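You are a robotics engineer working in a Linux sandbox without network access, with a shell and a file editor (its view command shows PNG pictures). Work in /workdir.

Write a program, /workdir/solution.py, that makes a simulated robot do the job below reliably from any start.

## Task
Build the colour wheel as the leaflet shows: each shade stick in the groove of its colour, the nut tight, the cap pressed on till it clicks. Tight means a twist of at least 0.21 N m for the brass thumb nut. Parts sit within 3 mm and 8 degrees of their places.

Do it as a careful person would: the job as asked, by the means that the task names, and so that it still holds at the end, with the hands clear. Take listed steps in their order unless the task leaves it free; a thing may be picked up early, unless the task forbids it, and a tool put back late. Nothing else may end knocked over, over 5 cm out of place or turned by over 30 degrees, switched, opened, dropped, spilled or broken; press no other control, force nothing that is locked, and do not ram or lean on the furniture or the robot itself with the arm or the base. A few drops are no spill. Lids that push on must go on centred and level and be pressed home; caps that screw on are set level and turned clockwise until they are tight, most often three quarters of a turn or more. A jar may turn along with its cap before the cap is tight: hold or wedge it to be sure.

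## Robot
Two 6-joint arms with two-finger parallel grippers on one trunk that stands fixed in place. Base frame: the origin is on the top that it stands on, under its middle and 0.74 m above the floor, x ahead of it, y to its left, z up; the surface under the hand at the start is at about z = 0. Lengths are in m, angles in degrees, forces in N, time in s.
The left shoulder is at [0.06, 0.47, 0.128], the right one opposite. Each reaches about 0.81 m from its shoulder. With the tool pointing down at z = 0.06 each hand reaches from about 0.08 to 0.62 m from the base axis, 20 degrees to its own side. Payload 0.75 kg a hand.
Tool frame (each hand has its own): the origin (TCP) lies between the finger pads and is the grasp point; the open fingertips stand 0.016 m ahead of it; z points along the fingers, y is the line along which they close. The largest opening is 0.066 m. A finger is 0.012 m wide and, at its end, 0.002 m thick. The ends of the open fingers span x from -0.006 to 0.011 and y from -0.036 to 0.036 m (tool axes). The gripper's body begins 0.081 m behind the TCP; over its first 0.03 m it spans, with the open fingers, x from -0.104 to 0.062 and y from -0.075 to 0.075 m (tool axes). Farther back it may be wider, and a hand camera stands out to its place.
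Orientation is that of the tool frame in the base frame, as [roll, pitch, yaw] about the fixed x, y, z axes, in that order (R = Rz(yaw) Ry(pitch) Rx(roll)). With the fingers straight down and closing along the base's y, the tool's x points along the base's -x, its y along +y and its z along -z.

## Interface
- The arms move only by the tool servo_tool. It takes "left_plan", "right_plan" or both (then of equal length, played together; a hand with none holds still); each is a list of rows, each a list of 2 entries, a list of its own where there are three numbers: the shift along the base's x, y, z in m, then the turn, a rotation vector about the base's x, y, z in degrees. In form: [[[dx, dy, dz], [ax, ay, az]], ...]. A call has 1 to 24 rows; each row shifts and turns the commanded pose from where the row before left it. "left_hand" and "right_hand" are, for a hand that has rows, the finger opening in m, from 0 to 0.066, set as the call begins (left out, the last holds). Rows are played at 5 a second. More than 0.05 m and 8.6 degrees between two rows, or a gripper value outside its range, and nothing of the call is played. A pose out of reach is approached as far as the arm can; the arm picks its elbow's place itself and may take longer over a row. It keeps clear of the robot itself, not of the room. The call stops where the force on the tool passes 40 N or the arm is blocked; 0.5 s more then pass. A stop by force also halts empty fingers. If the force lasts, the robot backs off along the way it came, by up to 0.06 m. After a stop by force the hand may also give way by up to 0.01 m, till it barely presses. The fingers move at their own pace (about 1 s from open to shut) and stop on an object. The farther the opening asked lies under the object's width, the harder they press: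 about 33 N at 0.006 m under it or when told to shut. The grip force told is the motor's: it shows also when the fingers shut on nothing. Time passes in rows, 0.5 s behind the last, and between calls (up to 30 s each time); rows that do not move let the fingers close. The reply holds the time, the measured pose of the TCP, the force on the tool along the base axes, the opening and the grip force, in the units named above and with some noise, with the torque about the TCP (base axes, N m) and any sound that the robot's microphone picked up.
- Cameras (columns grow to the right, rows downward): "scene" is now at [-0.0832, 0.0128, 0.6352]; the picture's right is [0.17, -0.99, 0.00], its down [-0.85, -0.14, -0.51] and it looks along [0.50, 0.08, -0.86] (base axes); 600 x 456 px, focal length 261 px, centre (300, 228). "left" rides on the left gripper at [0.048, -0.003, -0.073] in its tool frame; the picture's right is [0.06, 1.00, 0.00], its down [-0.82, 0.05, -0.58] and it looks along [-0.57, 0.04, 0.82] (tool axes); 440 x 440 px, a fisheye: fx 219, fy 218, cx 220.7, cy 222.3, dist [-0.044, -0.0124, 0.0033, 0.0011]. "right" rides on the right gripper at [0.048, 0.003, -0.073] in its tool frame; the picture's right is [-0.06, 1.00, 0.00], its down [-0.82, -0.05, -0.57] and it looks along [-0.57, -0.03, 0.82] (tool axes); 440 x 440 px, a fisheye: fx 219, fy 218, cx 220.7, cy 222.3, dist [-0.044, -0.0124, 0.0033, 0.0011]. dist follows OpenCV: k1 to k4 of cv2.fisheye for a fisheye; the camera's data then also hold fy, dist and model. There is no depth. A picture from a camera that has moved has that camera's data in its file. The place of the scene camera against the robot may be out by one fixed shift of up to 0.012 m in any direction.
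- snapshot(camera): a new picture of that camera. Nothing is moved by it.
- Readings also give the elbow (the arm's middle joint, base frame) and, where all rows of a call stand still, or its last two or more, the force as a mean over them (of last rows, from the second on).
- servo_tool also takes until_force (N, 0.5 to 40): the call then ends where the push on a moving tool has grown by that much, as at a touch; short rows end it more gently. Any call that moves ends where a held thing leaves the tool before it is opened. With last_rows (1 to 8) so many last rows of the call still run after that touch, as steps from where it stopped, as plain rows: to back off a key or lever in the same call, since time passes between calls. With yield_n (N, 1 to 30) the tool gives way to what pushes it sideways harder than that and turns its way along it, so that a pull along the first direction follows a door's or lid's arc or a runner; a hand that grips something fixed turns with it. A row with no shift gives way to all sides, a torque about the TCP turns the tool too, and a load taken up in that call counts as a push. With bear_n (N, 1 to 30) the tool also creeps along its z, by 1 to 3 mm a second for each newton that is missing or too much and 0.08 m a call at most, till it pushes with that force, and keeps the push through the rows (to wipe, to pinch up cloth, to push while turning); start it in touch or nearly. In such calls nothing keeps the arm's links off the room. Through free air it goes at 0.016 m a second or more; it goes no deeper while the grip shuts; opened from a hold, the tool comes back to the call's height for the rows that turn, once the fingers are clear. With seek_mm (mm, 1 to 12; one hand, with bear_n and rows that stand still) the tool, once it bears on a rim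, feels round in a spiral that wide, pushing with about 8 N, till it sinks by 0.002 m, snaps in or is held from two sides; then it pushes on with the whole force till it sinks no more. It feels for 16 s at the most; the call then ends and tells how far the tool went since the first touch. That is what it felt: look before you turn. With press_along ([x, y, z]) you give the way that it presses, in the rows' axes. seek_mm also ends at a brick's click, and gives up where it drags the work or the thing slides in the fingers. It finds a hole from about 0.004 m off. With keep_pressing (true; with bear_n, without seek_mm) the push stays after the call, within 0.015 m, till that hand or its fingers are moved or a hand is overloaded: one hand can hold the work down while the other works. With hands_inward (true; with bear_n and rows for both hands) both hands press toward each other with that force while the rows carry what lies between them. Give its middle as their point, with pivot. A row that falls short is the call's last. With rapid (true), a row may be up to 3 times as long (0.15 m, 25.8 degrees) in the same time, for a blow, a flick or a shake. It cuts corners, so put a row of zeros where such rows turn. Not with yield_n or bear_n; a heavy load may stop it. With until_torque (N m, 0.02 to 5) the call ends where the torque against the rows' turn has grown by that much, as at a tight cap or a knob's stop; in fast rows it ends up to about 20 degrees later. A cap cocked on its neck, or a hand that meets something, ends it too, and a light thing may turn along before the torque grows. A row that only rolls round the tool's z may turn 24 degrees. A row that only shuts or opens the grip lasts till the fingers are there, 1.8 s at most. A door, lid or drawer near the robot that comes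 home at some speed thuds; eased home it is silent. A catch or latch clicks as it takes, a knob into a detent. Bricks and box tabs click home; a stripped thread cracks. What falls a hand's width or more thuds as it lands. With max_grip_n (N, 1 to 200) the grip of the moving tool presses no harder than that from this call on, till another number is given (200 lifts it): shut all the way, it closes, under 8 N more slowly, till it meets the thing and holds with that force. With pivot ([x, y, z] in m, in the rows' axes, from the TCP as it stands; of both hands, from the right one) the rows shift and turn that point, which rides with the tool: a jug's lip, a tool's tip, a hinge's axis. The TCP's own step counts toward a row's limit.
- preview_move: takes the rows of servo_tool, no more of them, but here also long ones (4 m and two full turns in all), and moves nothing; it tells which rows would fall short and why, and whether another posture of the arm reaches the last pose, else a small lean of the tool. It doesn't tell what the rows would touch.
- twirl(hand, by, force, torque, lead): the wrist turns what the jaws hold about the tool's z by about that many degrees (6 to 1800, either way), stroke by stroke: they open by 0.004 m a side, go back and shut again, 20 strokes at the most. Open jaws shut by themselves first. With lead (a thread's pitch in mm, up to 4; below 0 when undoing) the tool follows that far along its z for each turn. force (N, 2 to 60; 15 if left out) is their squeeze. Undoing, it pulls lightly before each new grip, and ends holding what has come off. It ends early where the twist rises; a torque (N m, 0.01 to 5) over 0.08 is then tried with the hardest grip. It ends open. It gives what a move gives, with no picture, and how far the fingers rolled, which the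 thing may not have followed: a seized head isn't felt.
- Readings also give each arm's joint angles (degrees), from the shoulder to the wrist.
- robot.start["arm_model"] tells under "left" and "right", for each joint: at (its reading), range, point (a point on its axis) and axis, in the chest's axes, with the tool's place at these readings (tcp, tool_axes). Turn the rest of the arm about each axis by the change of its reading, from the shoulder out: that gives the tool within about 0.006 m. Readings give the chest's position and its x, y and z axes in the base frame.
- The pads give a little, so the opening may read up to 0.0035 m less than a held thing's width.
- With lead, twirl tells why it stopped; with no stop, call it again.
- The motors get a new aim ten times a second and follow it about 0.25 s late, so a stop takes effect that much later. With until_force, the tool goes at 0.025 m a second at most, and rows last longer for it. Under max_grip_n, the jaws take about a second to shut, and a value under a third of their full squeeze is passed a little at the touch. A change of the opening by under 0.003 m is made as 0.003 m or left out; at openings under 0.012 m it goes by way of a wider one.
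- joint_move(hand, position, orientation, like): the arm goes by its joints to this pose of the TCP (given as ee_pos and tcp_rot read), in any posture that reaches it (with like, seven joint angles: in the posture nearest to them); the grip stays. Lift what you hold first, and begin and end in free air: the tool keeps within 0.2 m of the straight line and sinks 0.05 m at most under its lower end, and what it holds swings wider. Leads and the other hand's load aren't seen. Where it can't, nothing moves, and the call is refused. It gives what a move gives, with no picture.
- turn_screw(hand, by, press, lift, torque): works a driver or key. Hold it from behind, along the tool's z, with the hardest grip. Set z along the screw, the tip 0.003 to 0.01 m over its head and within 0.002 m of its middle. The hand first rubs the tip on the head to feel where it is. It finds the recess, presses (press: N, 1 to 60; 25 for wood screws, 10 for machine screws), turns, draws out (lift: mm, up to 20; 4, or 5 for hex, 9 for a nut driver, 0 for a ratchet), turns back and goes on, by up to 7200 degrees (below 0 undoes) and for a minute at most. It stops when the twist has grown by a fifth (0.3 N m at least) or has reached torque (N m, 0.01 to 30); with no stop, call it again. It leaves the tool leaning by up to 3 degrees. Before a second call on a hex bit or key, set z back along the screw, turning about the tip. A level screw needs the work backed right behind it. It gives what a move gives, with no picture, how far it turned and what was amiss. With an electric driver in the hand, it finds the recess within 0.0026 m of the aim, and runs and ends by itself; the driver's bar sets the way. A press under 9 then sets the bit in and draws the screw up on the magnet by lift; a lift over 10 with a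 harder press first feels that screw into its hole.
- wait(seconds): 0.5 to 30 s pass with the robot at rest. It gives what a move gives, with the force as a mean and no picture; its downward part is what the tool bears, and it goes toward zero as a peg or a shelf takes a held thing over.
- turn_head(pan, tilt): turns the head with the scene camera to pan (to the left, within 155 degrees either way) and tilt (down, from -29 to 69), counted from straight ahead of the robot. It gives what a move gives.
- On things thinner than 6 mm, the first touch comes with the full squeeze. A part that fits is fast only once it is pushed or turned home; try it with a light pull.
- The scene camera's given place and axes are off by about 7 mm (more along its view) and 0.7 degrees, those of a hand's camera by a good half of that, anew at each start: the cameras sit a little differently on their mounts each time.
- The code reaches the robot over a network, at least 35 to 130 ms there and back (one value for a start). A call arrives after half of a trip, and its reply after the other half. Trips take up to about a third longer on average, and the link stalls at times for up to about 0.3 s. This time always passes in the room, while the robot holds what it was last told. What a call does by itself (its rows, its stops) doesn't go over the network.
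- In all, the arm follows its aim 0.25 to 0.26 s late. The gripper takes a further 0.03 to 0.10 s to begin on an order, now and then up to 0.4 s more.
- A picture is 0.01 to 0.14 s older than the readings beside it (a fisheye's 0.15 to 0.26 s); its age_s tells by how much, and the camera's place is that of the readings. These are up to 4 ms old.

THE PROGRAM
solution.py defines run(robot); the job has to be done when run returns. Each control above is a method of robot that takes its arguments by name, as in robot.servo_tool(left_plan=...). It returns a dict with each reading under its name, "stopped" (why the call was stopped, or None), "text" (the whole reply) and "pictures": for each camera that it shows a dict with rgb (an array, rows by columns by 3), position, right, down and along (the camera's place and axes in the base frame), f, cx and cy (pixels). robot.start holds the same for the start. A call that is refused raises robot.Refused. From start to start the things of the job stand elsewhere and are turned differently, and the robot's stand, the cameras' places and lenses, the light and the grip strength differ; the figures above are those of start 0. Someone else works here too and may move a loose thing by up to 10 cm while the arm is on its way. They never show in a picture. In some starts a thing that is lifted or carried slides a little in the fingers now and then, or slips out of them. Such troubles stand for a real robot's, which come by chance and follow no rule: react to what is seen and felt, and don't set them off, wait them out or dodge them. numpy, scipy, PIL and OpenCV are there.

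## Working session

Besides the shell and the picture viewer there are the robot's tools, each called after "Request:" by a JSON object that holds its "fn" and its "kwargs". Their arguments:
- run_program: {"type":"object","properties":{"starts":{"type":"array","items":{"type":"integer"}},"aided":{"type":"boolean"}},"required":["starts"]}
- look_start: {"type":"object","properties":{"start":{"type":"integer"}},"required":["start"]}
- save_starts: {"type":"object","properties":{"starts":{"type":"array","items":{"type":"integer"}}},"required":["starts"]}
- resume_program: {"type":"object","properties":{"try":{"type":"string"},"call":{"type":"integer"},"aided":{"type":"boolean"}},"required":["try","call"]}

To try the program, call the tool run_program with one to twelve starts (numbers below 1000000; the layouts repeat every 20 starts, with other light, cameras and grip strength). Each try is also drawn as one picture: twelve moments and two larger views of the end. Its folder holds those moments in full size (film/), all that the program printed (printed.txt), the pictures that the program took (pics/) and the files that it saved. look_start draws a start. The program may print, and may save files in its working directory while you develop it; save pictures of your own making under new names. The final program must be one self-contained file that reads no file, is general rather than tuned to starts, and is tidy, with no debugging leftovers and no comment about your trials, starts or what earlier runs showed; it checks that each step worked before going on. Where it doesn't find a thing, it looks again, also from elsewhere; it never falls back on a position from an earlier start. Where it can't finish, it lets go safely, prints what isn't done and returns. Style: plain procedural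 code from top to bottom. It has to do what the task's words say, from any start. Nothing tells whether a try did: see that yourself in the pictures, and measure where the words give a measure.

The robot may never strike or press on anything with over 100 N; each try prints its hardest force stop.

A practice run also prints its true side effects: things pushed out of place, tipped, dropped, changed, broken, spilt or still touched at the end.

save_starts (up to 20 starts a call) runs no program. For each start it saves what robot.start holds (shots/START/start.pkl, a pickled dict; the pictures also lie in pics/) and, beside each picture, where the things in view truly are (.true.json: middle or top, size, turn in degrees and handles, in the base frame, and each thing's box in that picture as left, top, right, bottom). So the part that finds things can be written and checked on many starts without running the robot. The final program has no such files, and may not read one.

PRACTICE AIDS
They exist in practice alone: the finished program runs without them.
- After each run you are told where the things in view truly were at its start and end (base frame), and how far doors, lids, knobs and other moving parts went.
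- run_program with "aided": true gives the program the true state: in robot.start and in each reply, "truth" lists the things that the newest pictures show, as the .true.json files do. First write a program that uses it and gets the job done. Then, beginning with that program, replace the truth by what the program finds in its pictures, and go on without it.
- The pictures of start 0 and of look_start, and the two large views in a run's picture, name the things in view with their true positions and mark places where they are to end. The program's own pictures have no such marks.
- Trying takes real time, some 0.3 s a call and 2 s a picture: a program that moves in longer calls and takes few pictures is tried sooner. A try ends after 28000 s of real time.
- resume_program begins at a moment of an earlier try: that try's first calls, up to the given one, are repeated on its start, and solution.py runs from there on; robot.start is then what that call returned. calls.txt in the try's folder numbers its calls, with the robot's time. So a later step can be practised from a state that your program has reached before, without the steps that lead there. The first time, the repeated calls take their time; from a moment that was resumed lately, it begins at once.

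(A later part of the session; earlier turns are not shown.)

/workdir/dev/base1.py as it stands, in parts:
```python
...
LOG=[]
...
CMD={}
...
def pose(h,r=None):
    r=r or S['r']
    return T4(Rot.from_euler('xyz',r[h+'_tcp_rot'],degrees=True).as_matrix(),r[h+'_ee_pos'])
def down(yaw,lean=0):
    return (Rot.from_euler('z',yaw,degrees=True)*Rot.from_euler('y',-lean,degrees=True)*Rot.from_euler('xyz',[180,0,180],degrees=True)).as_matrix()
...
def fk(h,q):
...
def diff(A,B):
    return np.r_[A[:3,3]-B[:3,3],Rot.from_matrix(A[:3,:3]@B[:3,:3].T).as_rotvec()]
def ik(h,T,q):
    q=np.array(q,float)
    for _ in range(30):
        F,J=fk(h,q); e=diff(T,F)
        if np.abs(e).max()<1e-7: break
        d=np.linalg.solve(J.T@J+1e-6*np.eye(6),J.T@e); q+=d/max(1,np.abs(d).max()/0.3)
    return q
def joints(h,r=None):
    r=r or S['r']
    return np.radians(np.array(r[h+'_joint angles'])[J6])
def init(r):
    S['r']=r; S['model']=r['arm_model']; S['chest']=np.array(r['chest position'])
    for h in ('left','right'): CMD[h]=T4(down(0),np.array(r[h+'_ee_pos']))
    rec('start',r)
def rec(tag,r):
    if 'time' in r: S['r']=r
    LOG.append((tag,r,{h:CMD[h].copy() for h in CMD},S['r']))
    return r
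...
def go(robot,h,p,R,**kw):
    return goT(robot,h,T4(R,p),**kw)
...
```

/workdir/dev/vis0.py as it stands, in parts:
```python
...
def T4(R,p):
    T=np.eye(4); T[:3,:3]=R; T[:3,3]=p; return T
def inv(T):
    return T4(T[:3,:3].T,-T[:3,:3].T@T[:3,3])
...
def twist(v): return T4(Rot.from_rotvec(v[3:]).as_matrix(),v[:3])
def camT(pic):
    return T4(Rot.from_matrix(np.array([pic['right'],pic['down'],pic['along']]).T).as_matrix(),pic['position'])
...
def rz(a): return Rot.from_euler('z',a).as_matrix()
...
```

```bash
cd /workdir; cat > dev/an3.py <<'E'
import sys,pickle,time; sys.path.insert(0,'dev')
from base1 import *
from vis0 import *
from scipy.optimize import least_squares
np.set_printoptions(precision=2,suppress=True,linewidth=220)
L=pickle.load(open('runs/004_start0/log.pkl','rb')); init(L[0][1])
P=[(h,x[1]['pictures'][h],x[3]) for x in L if x[0]=='snap wheel' for h in x[1]['pictures']]
Ts,ns=pickle.load(open('dev/Ts4.pkl','rb'))
for h in ('right','left'):
    D=[]
    X0=[inv(pose(h,r))@camT(pic) for (hh,pic,r) in P if hh==h]
    print('mount',np.median([x[:3,3] for x in X0],0)*1e3,np.std([x[:3,3] for x in X0],0)*1e3)
    X=T4(Rot.from_matrix([x[:3,:3] for x in X0]).mean().as_matrix(),np.median([x[:3,3] for x in X0],0))
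    for (hh,pic,r),T in zip(P,Ts):
        if hh==h:
            A=camT(pic)@inv(X); D.append((ik(h,A,joints(h,r)),A,T))
    def model(x,mode):
        out=[]
        W=T4(rz(np.radians(-1)),[0.319,0.002,0.04])@twist(x[:6]); Xt=X@twist(x[6:12])
        for q,A,T in D:
            T=T.copy(); T[:3,3]*=1+x[12]
            dq=x[13:19].copy()
            if mode>=1:
                F,J=fk(h,q); g=J[2]
                dq=dq+np.r_[0,x[19]*g[1],x[20]*g[2],x[21]*g[3],x[22]*g[4],0]
            if mode>=2: dq=dq+x[23:29]*(q-np.mean([d[0] for d in D],0))
            F=fk(h,q+dq)[0]
            Tt=W@inv(T)@inv(Xt)
            out.append(diff(Tt,F))
        return np.array(out)
    for mode in (0,1,2):
        f=lambda x:np.r_[(model(x,mode)/([3e-4]*3+[3e-3]*3)).ravel(),x[:6]/[5e-4,5e-4,0.02,1e-4,1e-4,0.005],x[6:12]/([0.004]*3+[0.01]*3),x[12]/0.01,x[13:19]/0.05,x[19:23]/0.3,x[23:]/0.1]
        s=least_squares(f,np.zeros(29),max_nfev=8); x=s.x; r=model(x,mode)
        print(h,mode,'rms',r[:,:3].std(0)*1e3,np.degrees(r[:,3:].std(0)))
        print('  W',x[:3]*1e3,np.degrees(x[3:6]),'X',x[6:9]*1e3,np.degrees(x[9:12]),'s',round(x[12],4),'dq',np.degrees(x[13:19]),np.degrees(x[19:23]),x[23:]*100)
    W=T4(rz(np.radians(-1)),[0.319,0.002,0.04])@twist(x[:6]); Xt=X@twist(x[6:12])
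    for (q,A,T),rr in list(zip(D,r))[:42:1]:
        e=diff(W@inv(T)@inv(Xt),A)
        if h=='left':print(np.degrees(q).round(0),e[:3]*1e3,np.degrees(e[3:]),'|',rr[:3]*1e3,np.degrees(rr[3:]))
E
time python dev/an3.py
```

```text
mount [ 48.57   2.68 -73.4 ] [0.27 0.37 0.21]
right 0 rms [0.43 0.19 0.33] [0.09 0.1  0.12]
  W [-0.97 -1.1   8.34] [ 0.    0.01 -1.06] X [-3.99  6.25  1.93] [-0.31 -0.34 -0.13] s -0.0099 dq [-1.12 -0.16  0.2   1.72  1.34  0.52] [0. 0. 0. 0.] [0. 0. 0. 0. 0. 0.]
right 1 rms [0.36 0.19 0.33] [0.12 0.08 0.11]
  W [-0.54 -0.28  8.57] [ 0.    0.01 -1.08] X [-3.91  6.75  1.63] [-0.18 -0.36 -0.14] s -0.0114 dq [-1.13  0.22 -0.36  1.74  1.34  0.52] [ 0.4  -1.22  3.45  2.07] [0. 0. 0. 0. 0. 0.]
right 2 rms [0.32 0.2  0.32] [0.11 0.09 0.09]
  W [-0.34  0.12  4.11] [ 0.    0.01 -1.1 ] X [-3.91  4.39  3.8 ] [-0.23 -0.36 -0.15] s -0.0055 dq [-1.14  1.79 -1.87  1.73  1.39  0.54] [ 3.95 -6.57 -0.39  5.4 ] [ 0.81  2.07  0.59  0.74 -0.13  0.17]
mount [ 47.11  -2.75 -73.45] [0.18 0.28 0.24]
left 0 rms [0.29 0.25 0.32] [0.09 0.08 0.09]
  W [-0.34  1.01  7.46] [-0.    0.   -0.62] X [ 4.84  3.46 -5.8 ] [-0.12  0.5   0.04] s -0.015 dq [ 1.56  0.19  0.01 -3.97 -0.56  4.28] [0. 0. 0. 0.] [0. 0. 0. 0. 0. 0.]
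left 1 rms [0.28 0.21 0.31] [0.1  0.08 0.09]
  W [-0.28  0.9   8.76] [-0.    0.   -0.61] X [ 4.77  3.92 -5.81] [-0.04  0.51  0.05] s -0.0166 dq [ 1.56 -0.2   0.03 -3.97 -0.52  4.29] [-0.7   0.23  1.28 -0.33] [0. 0. 0. 0. 0. 0.]
left 2 rms [0.28 0.2  0.29] [0.08 0.08 0.09]
  W [-0.03  0.46 10.27] [-0.    0.   -0.61] X [ 4.8   4.78 -6.99] [-0.01  0.5   0.04] s -0.022 dq [ 1.55 -0.05 -0.14 -3.99 -0.46  4.29] [-1.03  0.86  2.2   0.42] [-1.15 -0.91 -0.5  -0.38 -0.33 -0.33]
[61. 11. 81.  1. 89.  1.] [2.41 1.33 4.57] [ 1.41 -3.69  2.62] | [0.18 0.16 0.39] [ 0.04  0.14 -0.  ]
[61. 24. 65.  0. 92.  1.] [ 1.28 -0.44  3.45] [ 1.33 -3.73  2.79] | [ 0.11 -0.08  0.12] [-0.06  0.1  -0.  ]
[61. 26. 64.  0. 77.  1.] [-0.35 -2.12  3.46] [ 0.93 -2.86  2.6 ] | [-0.19 -0.06  0.32] [ 0.02 -0.01 -0.02]
[61. 18. 82.  0. 53.  1.] [-2.45 -3.22  2.66] [ 0.34 -2.11  1.45] | [ 0.02  0.15 -0.22] [-0.13 -0.16 -0.09]
[61. 15. 82.  0. 70.  1.] [ 0.21 -0.97  2.76] [ 0.84 -2.97  2.05] | [-0.14 -0.03 -0.56] [-0.07 -0.09 -0.05]
[61. 13. 87.  0. 82.  1.] [2.13 1.25 2.9 ] [ 1.34 -3.7   1.97] | [ 0.1   0.22 -0.27] [-0.04  0.14 -0.04]
[61. 13. 94.  0. 73.  1.] [1.68 0.86 2.21] [ 1.22 -3.57  1.52] | [ 0.05 -0.01 -0.36] [-0.03  0.06 -0.02]
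[61. 20. 89.  0. 72.  1.] [1.1  0.1  1.84] [ 1.24 -3.54  1.43] | [-0.05 -0.14 -0.11] [-0.03  0.11 -0.01]
[ 61.  13. 102.   0.  52.   0.] [-0.88 -1.36  1.02] [ 0.84 -2.55  0.88] | [ 0.08 -0.41 -0.92] [ 0.1   0.05 -0.02]
[61. 26. 79.  1. 91.  1.] [2.25 1.33 2.06] [ 1.74 -4.52  1.59] | [0.22 0.22 0.15] [-0.06  0.16  0.02]
[ 62.  -3. 131.  -3.  14.   5.] [-7.89 -3.43  2.75] [-0.34 -0.76 -0.56] | [-0.44  0.03  0.02] [-0.04 -0.1   0.13]
[ 62.  -4. 137. -17.   1.  19.] [-10.04  -4.11   3.04] [-0.51 -0.13 -1.15] | [0.44 0.45 0.59] [ 0.02 -0.14  0.22]
[ 62.  -4. 137. -18.   2.  18.] [-10.01  -4.78   2.27] [-0.69 -0.17 -1.19] | [ 0.39 -0.22 -0.17] [-0.16 -0.16  0.18]
[ 76.  11. 112. -28.  42.  64.] [-4.64 -5.84  4.84] [-1.41 -2.32 -0.24] | [ 0.17  0.15 -0.41] [-0.1  -0.01 -0.15]
[ 82.  26.  88. -29.  65.  94.] [-3.13 -7.87  6.12] [-1.91 -3.75  0.29] | [ 0.36 -0.23 -0.39] [-0.02 -0.16  0.01]
[ 82.  43.  59. -26.  87. 109.] [-3.21 -7.54  6.92] [-1.67 -4.76  1.13] | [-0.67 -0.39  0.46] [-0.   -0.08  0.06]
[ 82.  28.  88. -29.  66.  94.] [-3.28 -7.74  5.92] [-1.95 -3.74  0.18] | [ 0.16 -0.02 -0.13] [-0.07 -0.1  -0.02]
[ 77.  13. 111. -28.  43.  65.] [-4.61 -6.25  4.88] [-1.48 -2.41 -0.24] | [ 0.14 -0.11 -0.18] [-0.12 -0.02 -0.12]
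[ 62.   6. 119.  -1.  30.   2.] [-4.75 -2.14  1.94] [ 0.24 -1.6   0.19] | [-0.48  0.09 -0.06] [ 0.1  -0.04  0.17]
[ 47.  10. 112.  28.  42. -62.] [-3.19  1.87 -1.92] [ 2.27 -0.97  0.33] | [0.23 0.13 0.23] [ 0.22 -0.02 -0.05]
[ 40.  25.  90.  30.  65. -93.] [-2.2   2.48 -4.78] [ 3.7  -1.17  0.99] | [-0.3  -0.08 -0.03] [ 0.17 -0.04  0.05]
[  40.   38.   68.   27.   81. -106.] [-0.35  1.24 -5.37] [ 4.31 -1.72  1.52] | [ 0.24 -0.09  0.03] [ 0.12 -0.02 -0.05]
[ 40.  27.  89.  29.  65. -93.] [-2.1   2.59 -5.08] [ 3.78 -1.14  0.82] | [-0.12 -0.07 -0.03] [ 0.15  0.06 -0.04]
[ 46.  12. 112.  28.  42. -63.] [-3.66  1.87 -2.04] [ 2.25 -0.95  0.34] | [-0.18  0.04  0.36] [0.13 0.02 0.02]
[ 62.   6. 120.   0.  30.   1.] [-4.32 -2.    1.94] [ 0.19 -1.43  0.04] | [-0.02  0.13  0.06] [0.02 0.11 0.04]
[ 62.   7. 119.  -0.  28.   1.] [-5.01 -2.31  1.99] [ 0.21 -1.49  0.07] | [-0.35  0.1   0.16] [ 0.08 -0.03  0.12]
[ 62.   7. 119.   0.  28.   1.] [-4.73 -2.22  1.96] [ 0.25 -1.49  0.17] | [-0.    0.2   0.14] [ 0.11 -0.03  0.2 ]
[ 62.   7. 119.  -0.  29.   3.] [-4.58 -2.52  2.09] [ 0.15 -1.48  0.05] | [ 0.09 -0.11  0.23] [0.03 0.02 0.07]
[ 63.   8. 118.  -0.  30.   4.] [-4.85 -2.3   1.98] [ 0.2  -1.59  0.16] | [-0.22 -0.    0.19] [ 0.06 -0.04  0.15]
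[ 64.   8. 118.  -0.  30.   5.] [-4.67 -2.22  1.45] [ 0.05 -1.68  0.09] | [-0.07  0.01 -0.32] [-0.09 -0.09  0.05]
[ 64.   8. 118.   0.  31.   6.] [-4.47 -2.24  1.63] [ 0.09 -1.6   0.02] | [ 0.14 -0.04 -0.12] [-0.05  0.   -0.03]
[ 63.   8. 118.   0.  30.   5.] [-4.77 -2.37  1.86] [ 0.2  -1.56  0.1 ] | [-0.13 -0.11  0.11] [0.05 0.01 0.06]
[ 63.   8. 118.  -1.  29.   4.] [-4.82 -2.5   1.77] [ 0.1  -1.52 -0.02] | [-0.02 -0.   -0.05] [-0.   -0.02 -0.01]
[ 62.   8. 118.   0.  29.   2.] [-4.97 -2.75  2.11] [ 0.21 -1.52  0.04] | [-0.15 -0.24  0.34] [ 0.08 -0.06  0.07]
[ 61.   8. 118.  -0.  28.   1.] [-5.   -2.93  1.95] [ 0.13 -1.5  -0.04] | [-0.19 -0.32  0.18] [ 0.01 -0.07  0.02]
[ 61.   8. 119.  -0.  27.  -0.] [-5.07 -2.61  1.72] [ 0.14 -1.42 -0.11] | [-0.21  0.05 -0.03] [ 0.03 -0.02 -0.01]
[ 61.   8. 119.  -1.  27.  -1.] [-4.77 -3.31  2.23] [ 0.07 -1.41 -0.19] | [ 0.12 -0.51  0.44] [-0.02 -0.05 -0.06]
[ 60.   8. 119.  -0.  26.  -2.] [-5.15 -2.65  2.02] [ 0.09 -1.36 -0.17] | [-0.15  0.24  0.26] [-0.   -0.05  0.01]
[ 60.   8. 119.  -1.  26.  -2.] [-5.3  -2.87  1.76] [ 0.11 -1.26 -0.3 ] | [-0.37  0.02 -0.  ] [ 0.02  0.05 -0.12]
[ 60.   8. 119.  -1.  26.  -0.] [-4.87 -2.72  1.59] [ 0.06 -1.41 -0.17] | [-0.02  0.08 -0.21] [-0.03 -0.04 -0.02]
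[ 61.   8. 119.  -0.  27.  -0.] [-4.52 -2.41  1.65] [ 0.08 -1.47 -0.26] | [ 0.33  0.27 -0.09] [-0.02 -0.09 -0.13]
[ 61.   8. 119.   0.  27.   1.] [-3.91 -2.11  1.58] [ 0.14 -1.46 -0.22] | [ 0.89  0.4  -0.12] [ 0.01 -0.04 -0.12]
real	0m26.182s
user	0m25.587s
sys	0m0.173s
```

```bash
cd /workdir; cat dev/base1.py > solution.py; cat >> solution.py <<'E'
def both(robot,Ts,tag,n=None,hold=0):
    E={h:diff(Ts[h],CMD[h]) for h in Ts}
    n=n or int(max(max(np.ceil(np.linalg.norm(e[:3])/0.03),np.ceil(np.degrees(np.linalg.norm(e[3:]))/8),1) for e in E.values()))
    for h in Ts: CMD[h]=Ts[h].copy()
    return rec(tag,robot.servo_tool(**{h+'_plan':[[list(e[:3]/n),list(np.degrees(e[3:])/n)]]*n+[[[0,0,0],[0,0,0]]]*hold for h,e in E.items()}))
def run(robot):
    init(robot.start)
    rs=np.random.RandomState(1)
    try:
        for k in range(2):
            a,b=([0.26,-0.15,0.12],[0.33,0.25,0.12]) if k==0 else ([0.15,-0.1,0.2],[0.45,0.1,0.16])
            both(robot,{'right':T4(down(0),[a[0],a[1],0.22]),'left':T4(down(0),[b[0],b[1],0.2])},'go')
            both(robot,{'right':T4(down(0),a),'left':T4(down(0),b)},'go')
            q0={h:ik(h,CMD[h],joints(h)) for h in CMD}
            seq=list(np.arange(1,11))+list(np.arange(9,-11,-1))+list(np.arange(-9,11))
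            for s in seq:
                both(robot,{h:fk(h,q0[h]+np.radians(s)*np.array([0.05,0.25,-0.12,0.1,0.1,0.1]))[0] for h in CMD},'tri')
            for i in range(4): rec('wait',robot.wait(seconds=2))
            for i in range(24):
                d=np.radians(rs.randn(6)*[1,1.5,1.5,1,1,2])
                both(robot,{h:fk(h,q0[h]+d)[0] for h in CMD},'rnd',n=[3,6][i%2])
                rec('wait',robot.wait(seconds=0.5))
    finally:
        pickle.dump(LOG,open('log.pkl','wb'))
E
```

```text
(no output)
```

Request:
{"fn": "run_program", "kwargs": {"starts": [0,1,4]}}

```text
start 0: the program ran to its end; ended at 243 s after 208 calls; force stops 0; side effects: none; picture: runs/005_start0/film.png
truly, at the start (base frame, m): wheel stand middle [0.319, 0.002, 0.071], turned -91.0 degrees; red shade stick middle [0.347, 0.253, 0.019], turned 89.0 degrees; orange shade stick middle [0.379, -0.227, 0.019], turned -91.0 degrees; yellow shade stick middle [0.215, 0.256, 0.019], turned 89.0 degrees; green shade stick middle [0.247, -0.224, 0.019], turned -91.0 degrees; teal shade stick middle [0.435, 0.251, 0.019], turned 89.0 degrees; blue shade stick middle [0.291, -0.225, 0.019], turned -91.0 degrees; purple shade stick middle [0.259, 0.255, 0.019], turned 89.0 degrees; pink shade stick middle [0.423, -0.228, 0.019], turned -91.0 degrees; brown shade stick middle [0.203, -0.223, 0.019], turned -91.0 degrees; black shade stick middle [0.391, 0.252, 0.019], turned 89.0 degrees; grey shade stick middle [0.335, -0.226, 0.019], turned -91.0 degrees; white shade stick middle [0.303, 0.254, 0.019], turned 89.0 degrees; black wheel cover middle [0.393, 0.147, 0.019], turned -91.0 degrees; pink grip sleeve middle [0.446, -0.154, 0.026], turned 139.0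 degrees; wide washer middle [0.316, -0.136, 0.017], turned -91.0 degrees
truly, at the end (base frame, m): wheel stand middle [0.319, 0.002, 0.071], turned -91.0 degrees; red shade stick middle [0.347, 0.253, 0.019], turned 89.0 degrees; orange shade stick middle [0.379, -0.227, 0.019], turned -91.0 degrees; yellow shade stick middle [0.215, 0.256, 0.019], turned 89.0 degrees; green shade stick middle [0.247, -0.224, 0.019], turned -91.0 degrees; teal shade stick middle [0.435, 0.251, 0.019], turned 89.0 degrees; blue shade stick middle [0.291, -0.225, 0.019], turned -91.0 degrees; purple shade stick middle [0.259, 0.255, 0.019], turned 89.0 degrees; pink shade stick middle [0.423, -0.228, 0.019], turned -91.0 degrees; brown shade stick middle [0.203, -0.223, 0.019], turned -91.0 degrees; black shade stick middle [0.391, 0.252, 0.019], turned 89.0 degrees; grey shade stick middle [0.335, -0.226, 0.019], turned -91.0 degrees; white shade stick middle [0.303, 0.254, 0.019], turned 89.0 degrees; black wheel cover middle [0.393, 0.147, 0.019], turned -91.0 degrees; pink grip sleeve middle [0.446, -0.154, 0.026], turned 139.0 degrees; wide washer middle [0.316, -0.136, 0.017], turned -91.0 degrees

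start 1: the program ran to its end; ended at 224 s after 208 calls; force stops 0; side effects: none; picture: runs/005_start1/film.png
truly, at the start (base frame, m): wheel stand middle [0.365, -0.002, 0.071], turned -90.0 degrees; red shade stick middle [0.387, 0.25, 0.019], turned 90.0 degrees; orange shade stick middle [0.431, -0.23, 0.019], turned -90.0 degrees; yellow shade stick middle [0.255, 0.25, 0.019], turned 90.0 degrees; green shade stick middle [0.299, -0.23, 0.019], turned -90.0 degrees; teal shade stick middle [0.475, 0.25, 0.019], turned 90.0 degrees; blue shade stick middle [0.343, -0.23, 0.019], turned -90.0 degrees; purple shade stick middle [0.299, 0.25, 0.019], turned 90.0 degrees; pink shade stick middle [0.475, -0.23, 0.019], turned -90.0 degrees; brown shade stick middle [0.255, -0.23, 0.019], turned -90.0 degrees; black shade stick middle [0.431, 0.25, 0.019], turned 90.0 degrees; grey shade stick middle [0.387, -0.23, 0.019], turned -90.0 degrees; white shade stick middle [0.343, 0.25, 0.019], turned 90.0 degrees; black wheel cover middle [0.435, 0.145, 0.019], turned -90.0 degrees; pink grip sleeve middle [0.494, -0.089, 0.026], turned -123.0 degrees; wide washer middle [0.365, -0.14, 0.017], turned -90.0 degrees
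truly, at the end (base frame, m): wheel stand middle [0.365, -0.002, 0.071], turned -90.0 degrees; red shade stick middle [0.387, 0.25, 0.019], turned 90.0 degrees; orange shade stick middle [0.431, -0.23, 0.019], turned -90.0 degrees; yellow shade stick middle [0.255, 0.25, 0.019], turned 90.0 degrees; green shade stick middle [0.299, -0.23, 0.019], turned -90.0 degrees; teal shade stick middle [0.475, 0.25, 0.019], turned 90.0 degrees; blue shade stick middle [0.343, -0.23, 0.019], turned -90.0 degrees; purple shade stick middle [0.299, 0.25, 0.019], turned 90.0 degrees; pink shade stick middle [0.475, -0.23, 0.019], turned -90.0 degrees; brown shade stick middle [0.255, -0.23, 0.019], turned -90.0 degrees; black shade stick middle [0.431, 0.25, 0.019], turned 90.0 degrees; grey shade stick middle [0.387, -0.23, 0.019], turned -90.0 degrees; white shade stick middle [0.343, 0.25, 0.019], turned 90.0 degrees; black wheel cover middle [0.435, 0.145, 0.019], turned -90.0 degrees; pink grip sleeve middle [0.494, -0.089, 0.026], turned -123.0 degrees; wide washer middle [0.365, -0.14, 0.017], turned -90.0 degrees

start 4: the program ran to its end; ended at 226 s after 208 calls; force stops 0; side effects: none; picture: runs/005_start4/film.png
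truly, at the start (base frame, m): wheel stand middle [0.234, 0.044, 0.071], turned -4.0 degrees; red shade stick middle [0.337, 0.25, 0.019], turned 90.0 degrees; orange shade stick middle [0.381, -0.23, 0.019], turned -90.0 degrees; yellow shade stick middle [0.205, 0.25, 0.019], turned 90.0 degrees; green shade stick middle [0.249, -0.23, 0.019], turned -90.0 degrees; teal shade stick middle [0.425, 0.25, 0.019], turned 90.0 degrees; blue shade stick middle [0.293, -0.23, 0.019], turned -90.0 degrees; purple shade stick middle [0.249, 0.25, 0.019], turned 90.0 degrees; pink shade stick middle [0.425, -0.23, 0.019], turned -90.0 degrees; brown shade stick middle [0.205, -0.23, 0.019], turned -90.0 degrees; black shade stick middle [0.381, 0.25, 0.019], turned 90.0 degrees; grey shade stick middle [0.337, -0.23, 0.019], turned -90.0 degrees; white shade stick middle [0.293, 0.25, 0.019], turned 90.0 degrees; black wheel cover middle [0.408, 0.134, 0.019], turned -20.0 degrees; pink grip sleeve middle [0.429, 0.037, 0.026], turned -41.0 degrees; wide washer middle [0.315, -0.14, 0.017], turned -90.0 degrees
truly, at the end (base frame, m): wheel stand middle [0.234, 0.044, 0.071], turned -4.0 degrees; red shade stick middle [0.337, 0.25, 0.019], turned 90.0 degrees; orange shade stick middle [0.381, -0.23, 0.019], turned -90.0 degrees; yellow shade stick middle [0.205, 0.25, 0.019], turned 90.0 degrees; green shade stick middle [0.249, -0.23, 0.019], turned -90.0 degrees; teal shade stick middle [0.425, 0.25, 0.019], turned 90.0 degrees; blue shade stick middle [0.293, -0.23, 0.019], turned -90.0 degrees; purple shade stick middle [0.249, 0.25, 0.019], turned 90.0 degrees; pink shade stick middle [0.425, -0.23, 0.019], turned -90.0 degrees; brown shade stick middle [0.205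, -0.23, 0.019], turned -90.0 degrees; black shade stick middle [0.381, 0.25, 0.019], turned 90.0 degrees; grey shade stick middle [0.337, -0.23, 0.019], turned -90.0 degrees; white shade stick middle [0.293, 0.25, 0.019], turned 90.0 degrees; black wheel cover middle [0.408, 0.134, 0.019], turned -20.0 degrees; pink grip sleeve middle [0.429, 0.037, 0.026], turned -41.0 degrees; wide washer middle [0.315, -0.14, 0.017], turned -90.0 degrees
```

```bash
cd /workdir; ls runs; python -c "import matplotlib; print(matplotlib.__version__)"
```

```text
002_start11
003_start0
004_start0
005_start0
005_start1
005_start4Traceback (most recent call last):
  File "<string>", line 1, in <module>
    import matplotlib; print(matplotlib.__version__)
    ^^^^^^^^^^^^^^^^^
ModuleNotFoundError: No module named 'matplotlib'
```

```bash
cd /workdir; cat > dev/plot.py <<'E'
import numpy as np, cv2
CO=[(200,0,0),(0,0,220),(0,150,0),(200,0,200),(0,150,200),(100,100,100),(200,200,0),(0,0,0)]
def plot(series,title='',w=300,h=240,line=True):
    im=np.full((h,w,3),255,np.uint8)
    X=np.concatenate([np.asarray(s[0],float) for s in series]);Y=np.concatenate([np.asarray(s[1],float) for s in series])
    x0,x1,y0,y1=X.min(),X.max()+1e-9,Y.min(),Y.max()+1e-9
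    f=lambda x,y:(int(15+(x-x0)/(x1-x0)*(w-25)),int(h-18-(y-y0)/(y1-y0)*(h-45)))
    if y0<0<y1: cv2.line(im,f(x0,0),f(x1,0),(210,210,210))
    if x0<0<x1: cv2.line(im,f(0,y0),f(0,y1),(210,210,210))
    for k,s in enumerate(series):
        P=[f(x,y) for x,y in zip(s[0],s[1])]
        for i,p in enumerate(P):
            cv2.circle(im,p,2,CO[k%8],-1)
            if line and i: cv2.line(im,P[i-1],p,CO[k%8],1,cv2.LINE_AA)
    cv2.putText(im,f'{title} y[{y0:.2f},{y1:.2f}]',(3,14),0,0.45,(0,0,0),1,cv2.LINE_AA)
    cv2.putText(im,f'x[{x0:.2f},{x1:.2f}]',(3,h-4),0,0.42,(0,0,0),1,cv2.LINE_AA)
    cv2.rectangle(im,(0,0),(w-1,h-1),(0,0,0))
    return im
def grid(ims,n,name='/tmp/a.png'):
    ims=list(ims)
    while len(ims)%n: ims.append(np.zeros_like(ims[0]))
    cv2.imwrite(name,np.vstack([np.hstack(ims[i:i+n]) for i in range(0,len(ims),n)]))
E
cat > dev/an4.py <<'E'
import sys; sys.path.insert(0,'dev')
import base1
from base1 import *
from plot import *
D={}
for s in (0,1,4):
    L=pickle.load(open(f'runs/005_start{s}/log.pkl','rb')); init(L[0][1])
    for h in ('right','left'):
        rows=[]
        for tag,r,cmd,_ in L[1:]:
            q=ik(h,pose(h,r),joints(h,r)); rows.append((tag,np.degrees(q),np.degrees(ik(h,cmd[h],q))))
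        D[s,h]=rows
pickle.dump(D,open('dev/fr.pkl','wb'))
ims=[]
for h in ('right','left'):
  for k in (0,1):
    for j in range(6):
        ser=[]
        for s in (0,1,4):
            R=D[s,h][104*k+1:104*k+56]
            ser.append(([r[2][j]-R[0][2][j] for r in R],[r[2][j]-r[1][j] for r in R]))
        ims.append(plot(ser,f'{h}{k} j{j} q={R[0][1][j]:.0f}'))
grid(ims,6)
E
python dev/an4.py
```

```text
(no output)
```

View /tmp/a.png

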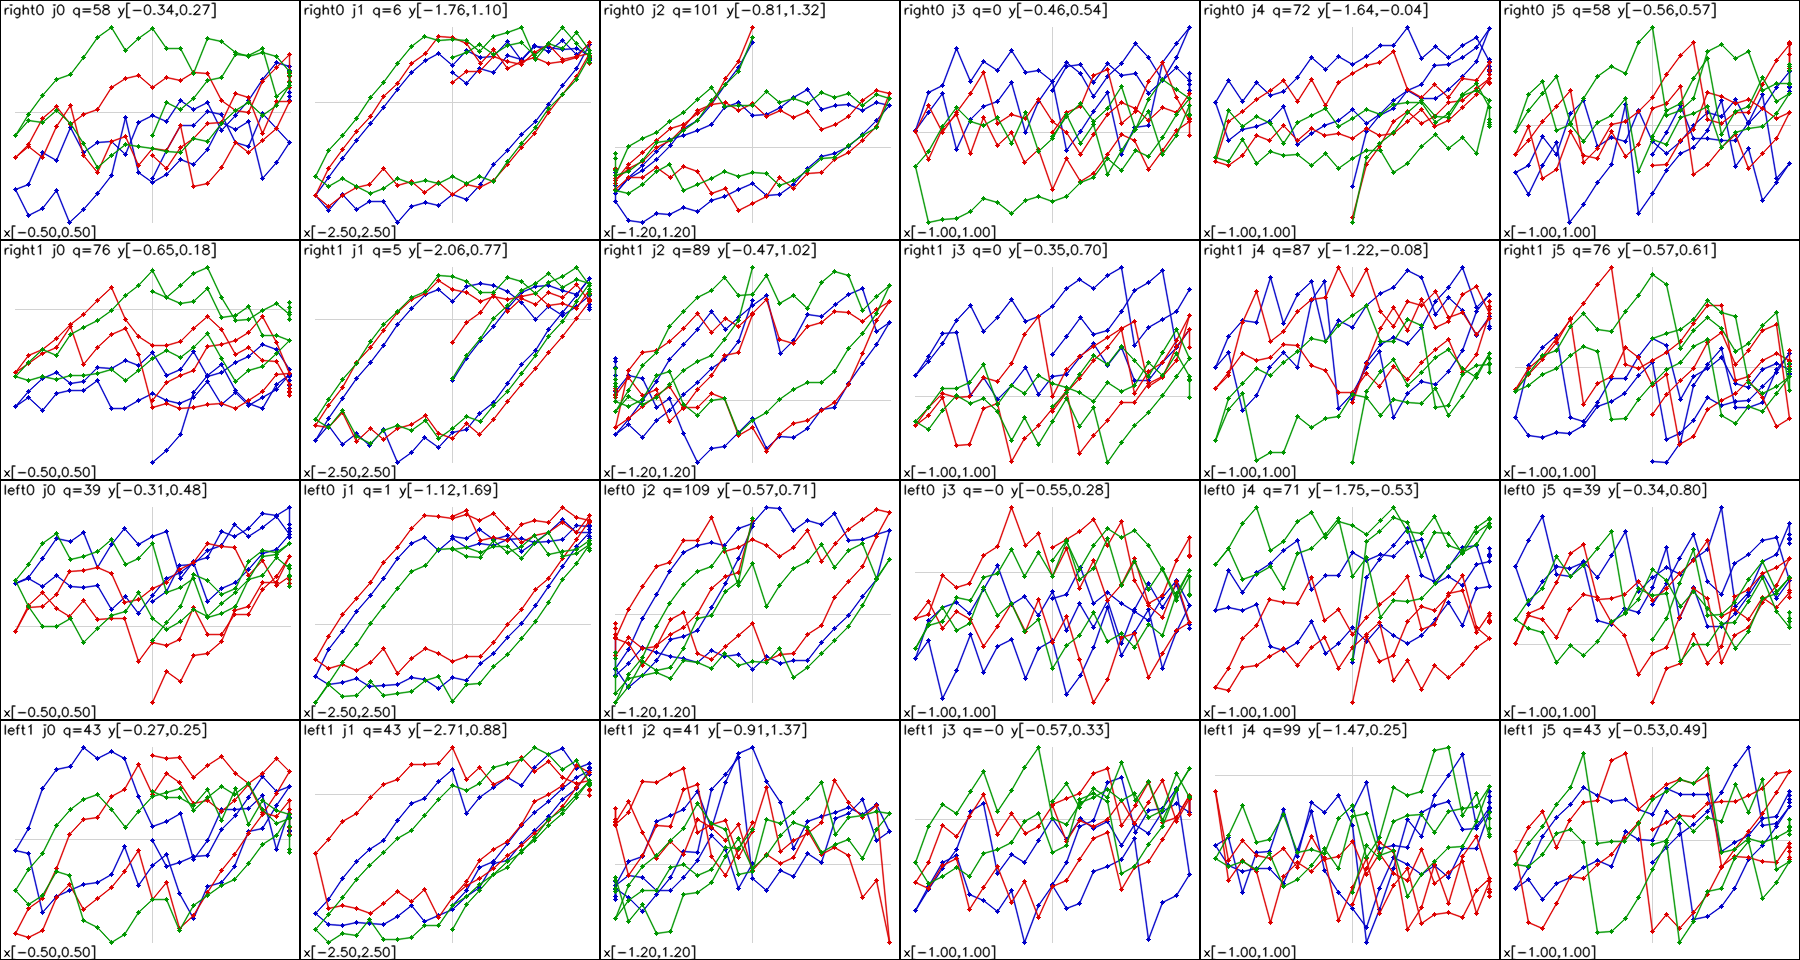

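```bash
cd /workdir; cat > dev/an5.py <<'E'
import sys,pickle; sys.path.insert(0,'dev')
from plot import *
np.set_printoptions(precision=2,suppress=True,linewidth=220)
D=pickle.load(open('dev/fr.pkl','rb'))
R=D[0,'right']
for i in list(range(47,72)): print(i,R[i][0],R[i][1]-R[i-1][1],'dc',R[i][2]-R[i-1][2],'e',R[i][2]-R[i][1])
ims=[]
for h in ('right','left'):
  for k in (0,1):
    for j in range(6):
        ser=[]
        for s in (0,1,4):
            R=D[s,h]; I=range(104*k+57,104*k+104,2)
            ser.append(([R[i][1][j]-R[i-2][1][j] for i in I],[R[i][2][j]-R[i][1][j] for i in I]))
        ims.append(plot(ser,f'{h}{k} j{j} q={R[104*k+2][1][j]:.0f}',line=False))
grid(ims,6)
E
python dev/an5.py
```

```text
47 tri [ 0.    0.05 -0.04  0.   -0.    0.  ] dc [ 0.05  0.25 -0.12  0.1   0.1   0.1 ] e [-0.01  0.82 -0.73  0.45 -0.2   0.15]
48 tri [ 0.    0.27 -0.14  0.17  0.19  0.24] dc [ 0.05  0.25 -0.12  0.1   0.1   0.1 ] e [ 0.04  0.8  -0.72  0.38 -0.29  0.01]
49 tri [-0.01  0.27 -0.03  0.22  0.    0.01] dc [ 0.05  0.25 -0.12  0.1   0.1   0.1 ] e [ 0.1   0.78 -0.81  0.26 -0.19  0.1 ]
50 tri [-0.    0.24 -0.14  0.04  0.04 -0.02] dc [ 0.05  0.25 -0.12  0.1   0.1   0.1 ] e [ 0.16  0.79 -0.79  0.33 -0.13  0.22]
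51 tri [ 0.06  0.35 -0.33  0.16  0.3   0.  ] dc [ 0.05  0.25 -0.12  0.1   0.1   0.1 ] e [ 0.14  0.69 -0.59  0.27 -0.33  0.31]
52 wait [ 0.01  0.05 -0.18  0.05  0.04 -0.  ] dc [-0.  0. -0.  0. -0. -0.] e [ 0.13  0.64 -0.41  0.21 -0.36  0.32]
53 wait [ 0.07  0.03 -0.11 -0.09  0.02  0.1 ] dc [ 0.  0. -0.  0. -0. -0.] e [ 0.06  0.61 -0.3   0.3  -0.39  0.22]
54 wait [ 0.02  0.04 -0.06  0.    0.02  0.02] dc [ 0.  0. -0.  0.  0.  0.] e [ 0.04  0.56 -0.24  0.3  -0.4   0.2 ]
55 wait [-0.01 -0.02  0.03  0.05 -0.09 -0.03] dc [-0. -0.  0.  0. -0. -0.] e [ 0.05  0.58 -0.27  0.24 -0.31  0.22]
56 rnd [ 1.31 -1.25 -0.16 -2.01  0.22 -4.92] dc [ 1.12 -3.42  0.41 -2.07 -0.13 -5.6 ] e [-0.14 -1.59  0.29  0.18 -0.66 -0.46]
57 wait [ 0.02 -0.06  0.04 -0.09 -0.04 -0.05] dc [ 0.  0. -0. -0.  0.  0.] e [-0.16 -1.53  0.26  0.27 -0.62 -0.41]
58 rnd [-0.03 -0.45  0.98  0.78  0.51  0.11] dc [ 0.12 -0.22  1.27  0.82  0.6   0.48] e [-0.01 -1.3   0.54  0.32 -0.53 -0.04]
59 wait [ 0.01 -0.05  0.06  0.   -0.02  0.01] dc [-0.  0. -0.  0. -0. -0.] e [-0.02 -1.25  0.48  0.32 -0.52 -0.05]
60 rnd [-1.8  -0.05  1.22 -0.59 -1.09  2.32] dc [-2.07  0.57  1.22 -0.85 -1.63  2.36] e [-0.29 -0.63  0.48  0.06 -1.06 -0.  ]
61 wait [-0.02 -0.03  0.08 -0.   -0.05 -0.02] dc [ 0. -0.  0.  0.  0. -0.] e [-0.26 -0.6   0.4   0.06 -1.    0.02]
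62 rnd [ 0.29  0.3  -2.52  1.65  0.46  2.95] dc [ 0.36  1.45 -3.35  2.24  1.07  2.76] e [-0.19  0.55 -0.43  0.66 -0.39 -0.17]
63 wait [ 0.06  0.03 -0.08 -0.09 -0.    0.09] dc [-0. -0.  0.  0.  0. -0.] e [-0.25  0.52 -0.35  0.75 -0.38 -0.26]
64 rnd [ 0.55  0.04  0.65 -1.29 -0.61 -0.14] dc [ 0.86 -1.9   1.47 -2.08 -1.17  0.06] e [ 0.06 -1.42  0.46 -0.05 -0.94 -0.07]
65 wait [-0.   -0.04  0.05 -0.   -0.01 -0.  ] dc [ 0. -0.  0.  0. -0.  0.] e [ 0.06 -1.38  0.41 -0.05 -0.93 -0.07]
66 rnd [-1.18 -0.06 -0.08 -0.14 -0.42 -0.83] dc [-1.59  0.43 -0.85  0.09 -0.4  -1.09] e [-0.35 -0.89 -0.36  0.19 -0.91 -0.32]
67 wait [-0.04 -0.08  0.01  0.02 -0.15 -0.05] dc [ 0.  0. -0.  0.  0. -0.] e [-0.31 -0.81 -0.37  0.16 -0.76 -0.27]
68 rnd [-0.39  0.07  2.69  1.35  0.2  -1.67] dc [-0.43  0.95  3.52  1.59  0.48 -1.75] e [-0.35  0.07  0.46  0.4  -0.49 -0.36]
69 wait [-0.   -0.08  0.17  0.   -0.09 -0.  ] dc [ 0.  0. -0. -0.  0.  0.] e [-0.34  0.15  0.29  0.4  -0.4  -0.35]
70 rnd [ 0.07  1.63 -1.44 -1.09  0.22  5.56] dc [ 0.37  2.19 -2.41 -1.38  0.38  5.98] e [-0.05  0.71 -0.69  0.11 -0.23  0.06]
71 wait [-0.01  0.1  -0.1  -0.   -0.   -0.01] dc [-0.  0. -0. -0.  0.  0.] e [-0.04  0.61 -0.59  0.11 -0.23  0.07]
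```

View /tmp/a.png

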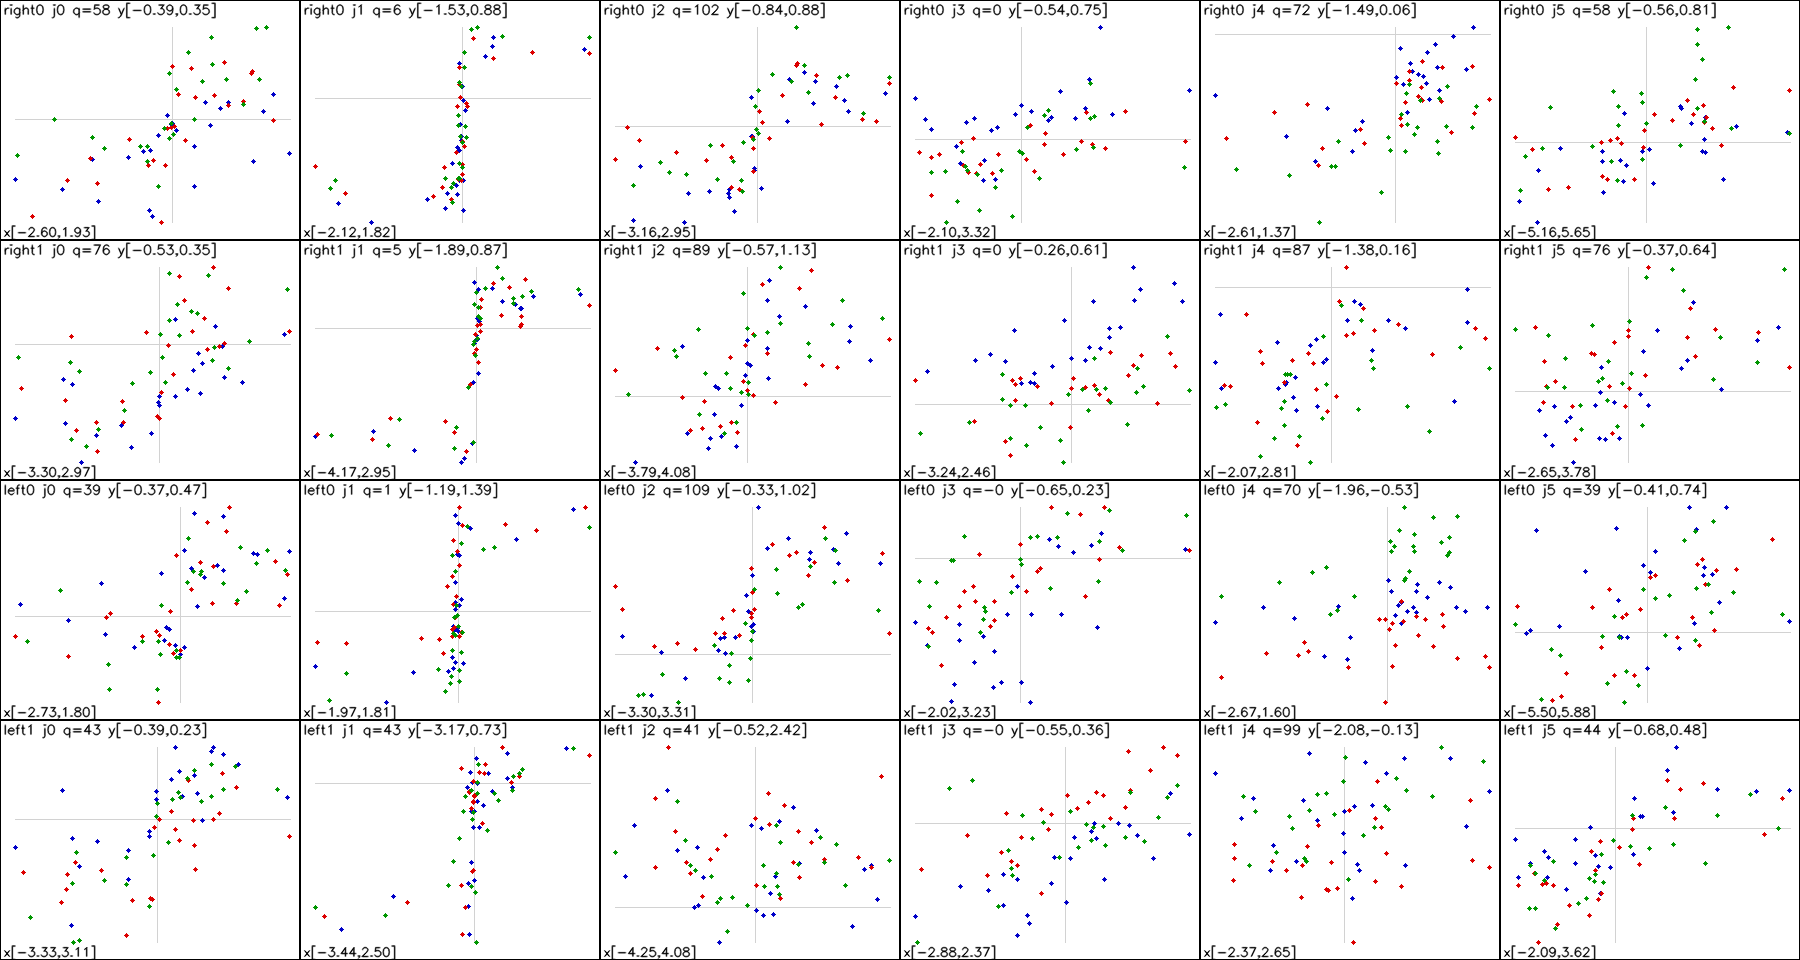

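```bash
cd /workdir; cat dev/base1.py > solution.py; cat >> solution.py <<'E'
def run(robot):
    init(robot.start)
    h='right'
    try:
        go(robot,h,[0.26,-0.15,0.22],down(0)); go(robot,h,[0.3,-0.1,0.18],down(0))
        Z=[0,0,0]
        def rep(tag,rows,n,**kw):
            for i in range(n):
                for d,w in rows: CMD[h]=T4(Rot.from_rotvec(w,degrees=True).as_matrix()@CMD[h][:3,:3],CMD[h][:3,3]+d)
                rec(tag,robot.servo_tool(right_plan=rows,**kw))
        t=np.array([-0.84,0.54,0])
        rep('zero',[[Z,Z]],20)
        rep('t0.02',[[list(t*0.00002),Z]],20)
        rep('t0.1',[[list(t*0.0001),Z]],20)
        rep('t0.3',[[list(t*0.0003),Z]],20)
        rep('t1',[[list(t*0.001),Z]],20)
        rep('t1x4',[[list(t*0.00025),Z]]*4,20)
        rep('t1+z',[[list(t*0.001),Z]]+[[Z,Z]]*4,20)
        rep('t1uf',[[list(t*0.001),Z]],20,until_force=20)
        rep('t-5',[[list(-t*0.005),Z]],20)
        rep('yaw',[[Z,[0,0,1]]],20)
    finally:
        pickle.dump(LOG,open('log.pkl','wb'))
E
cat > dev/an6.py <<'E'
import sys,glob; sys.path.insert(0,'dev')
from base1 import *
from plot import *
L=pickle.load(open(sorted(glob.glob('runs/*start0/log.pkl'))[-1],'rb')); init(L[0][1])
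tags=[]
for x in L[3:]:
    if x[0] not in tags: tags.append(x[0])
ims=[]
for tg in tags:
    E=np.array([diff(pose('right',x[1]),x[2]['right']) for x in L if x[0]==tg])
    t=[x[1]['time'] for x in L if x[0]==tg]
    M=np.c_[E[:,:3]@[-0.84,0.54,0]*1e3,E[:,:3]@[0.54,0.84,0]*1e3,E[:,2]*1e3,np.degrees(E[:,5])*10]
    print(tg,M.std(0),np.diff(M,axis=0).std(0),np.diff(t).mean())
    ims.append(plot([(range(20),m-m.mean()) for m in M.T],tg,360,260))
grid(ims,5)
E
```

```text
(no output)
```

Request:
{"fn": "run_program", "kwargs": {"starts": [0]}}

```text
start 0: the program ran to its end; ended at 201 s after 202 calls; force stops 0; side effects: none; picture: runs/006_start0/film.png
truly, at the start (base frame, m): wheel stand middle [0.319, 0.002, 0.071], turned -91.0 degrees; red shade stick middle [0.347, 0.253, 0.019], turned 89.0 degrees; orange shade stick middle [0.379, -0.227, 0.019], turned -91.0 degrees; yellow shade stick middle [0.215, 0.256, 0.019], turned 89.0 degrees; green shade stick middle [0.247, -0.224, 0.019], turned -91.0 degrees; teal shade stick middle [0.435, 0.251, 0.019], turned 89.0 degrees; blue shade stick middle [0.291, -0.225, 0.019], turned -91.0 degrees; purple shade stick middle [0.259, 0.255, 0.019], turned 89.0 degrees; pink shade stick middle [0.423, -0.228, 0.019], turned -91.0 degrees; brown shade stick middle [0.203, -0.223, 0.019], turned -91.0 degrees; black shade stick middle [0.391, 0.252, 0.019], turned 89.0 degrees; grey shade stick middle [0.335, -0.226, 0.019], turned -91.0 degrees; white shade stick middle [0.303, 0.254, 0.019], turned 89.0 degrees; black wheel cover middle [0.393, 0.147, 0.019], turned -91.0 degrees; pink grip sleeve middle [0.446, -0.154, 0.026], turned 139.0 degrees; wide washer middle [0.316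, -0.136, 0.017], turned -91.0 degrees
truly, at the end (base frame, m): wheel stand middle [0.319, 0.002, 0.071], turned -91.0 degrees; red shade stick middle [0.347, 0.253, 0.019], turned 89.0 degrees; orange shade stick middle [0.379, -0.227, 0.019], turned -91.0 degrees; yellow shade stick middle [0.215, 0.256, 0.019], turned 89.0 degrees; green shade stick middle [0.247, -0.224, 0.019], turned -91.0 degrees; teal shade stick middle [0.435, 0.251, 0.019], turned 89.0 degrees; blue shade stick middle [0.291, -0.225, 0.019], turned -91.0 degrees; purple shade stick middle [0.259, 0.255, 0.019], turned 89.0 degrees; pink shade stick middle [0.423, -0.228, 0.019], turned -91.0 degrees; brown shade stick middle [0.203, -0.223, 0.019], turned -91.0 degrees; black shade stick middle [0.391, 0.252, 0.019], turned 89.0 degrees; grey shade stick middle [0.335, -0.226, 0.019], turned -91.0 degrees; white shade stick middle [0.303, 0.254, 0.019], turned 89.0 degrees; black wheel cover middle [0.393, 0.147, 0.019], turned -91.0 degrees; pink grip sleeve middle [0.446, -0.154, 0.026], turned 139.0 degrees; wide washer middle [0.316, -0.136, 0.017], turned -91.0 degrees
go right [ 0.26 -0.15  0.22] err [ 0.8 -0.5  0.5] [-0.6  0.2  0. ] None [4.6, 6.3, 4.3] [57.9, 3.9, 0.0, 86.7, -0.1, 90.1, 57.9] t 1.6 
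go right [ 0.3  -0.1   0.18] err [-3.5 -2.4  0.4] [-0.9  0.3  0. ] None [-6.7, -10.5, -4.8] [57.3, 16.2, 0.0, 77.5, -0.2, 87.2, 57.3] t 2.9
```

```bash
cd /workdir; python dev/an6.py
```

```text
zero [0.4465 0.5975 0.2165 0.005 ] [0.0757 0.0944 0.1468 0.0022] 0.8473684210526317
t0.02 [0.1252 0.1085 0.2499 0.4   ] [0.1027 0.0471 0.0494 0.2233] 0.8421052631578949
t0.1 [0.4493 0.1254 0.3442 0.4901] [0.2314 0.0654 0.1391 0.3938] 0.8526315789473682
t0.3 [0.445  0.1099 0.1162 0.3002] [0.4178 0.0907 0.0918 0.2233] 0.8473684210526317
t1 [0.3308 0.2071 0.1203 0.477 ] [0.4952 0.1489 0.1191 0.3244] 0.8473684210526313
t1x4 [0.6301 0.4587 0.2522 0.5   ] [0.473  0.1484 0.1567 0.5103] 1.4473684210526316
t1+z [0.405  0.4101 0.222  0.491 ] [0.421  0.1544 0.1464 0.3939] 1.642105263157895
t1uf [0.6872 0.2174 0.6822 0.4779] [0.5217 0.1848 0.1163 0.3244] 0.8421052631578947
t-5 [0.4981 0.6669 2.6255 0.3607] [0.5755 0.4034 0.4639 0.5133] 0.8578947368421044
yaw [0.4143 0.5592 0.5049 1.2855] [0.3327 0.4646 0.2313 1.7254] 0.8736842105263155
```

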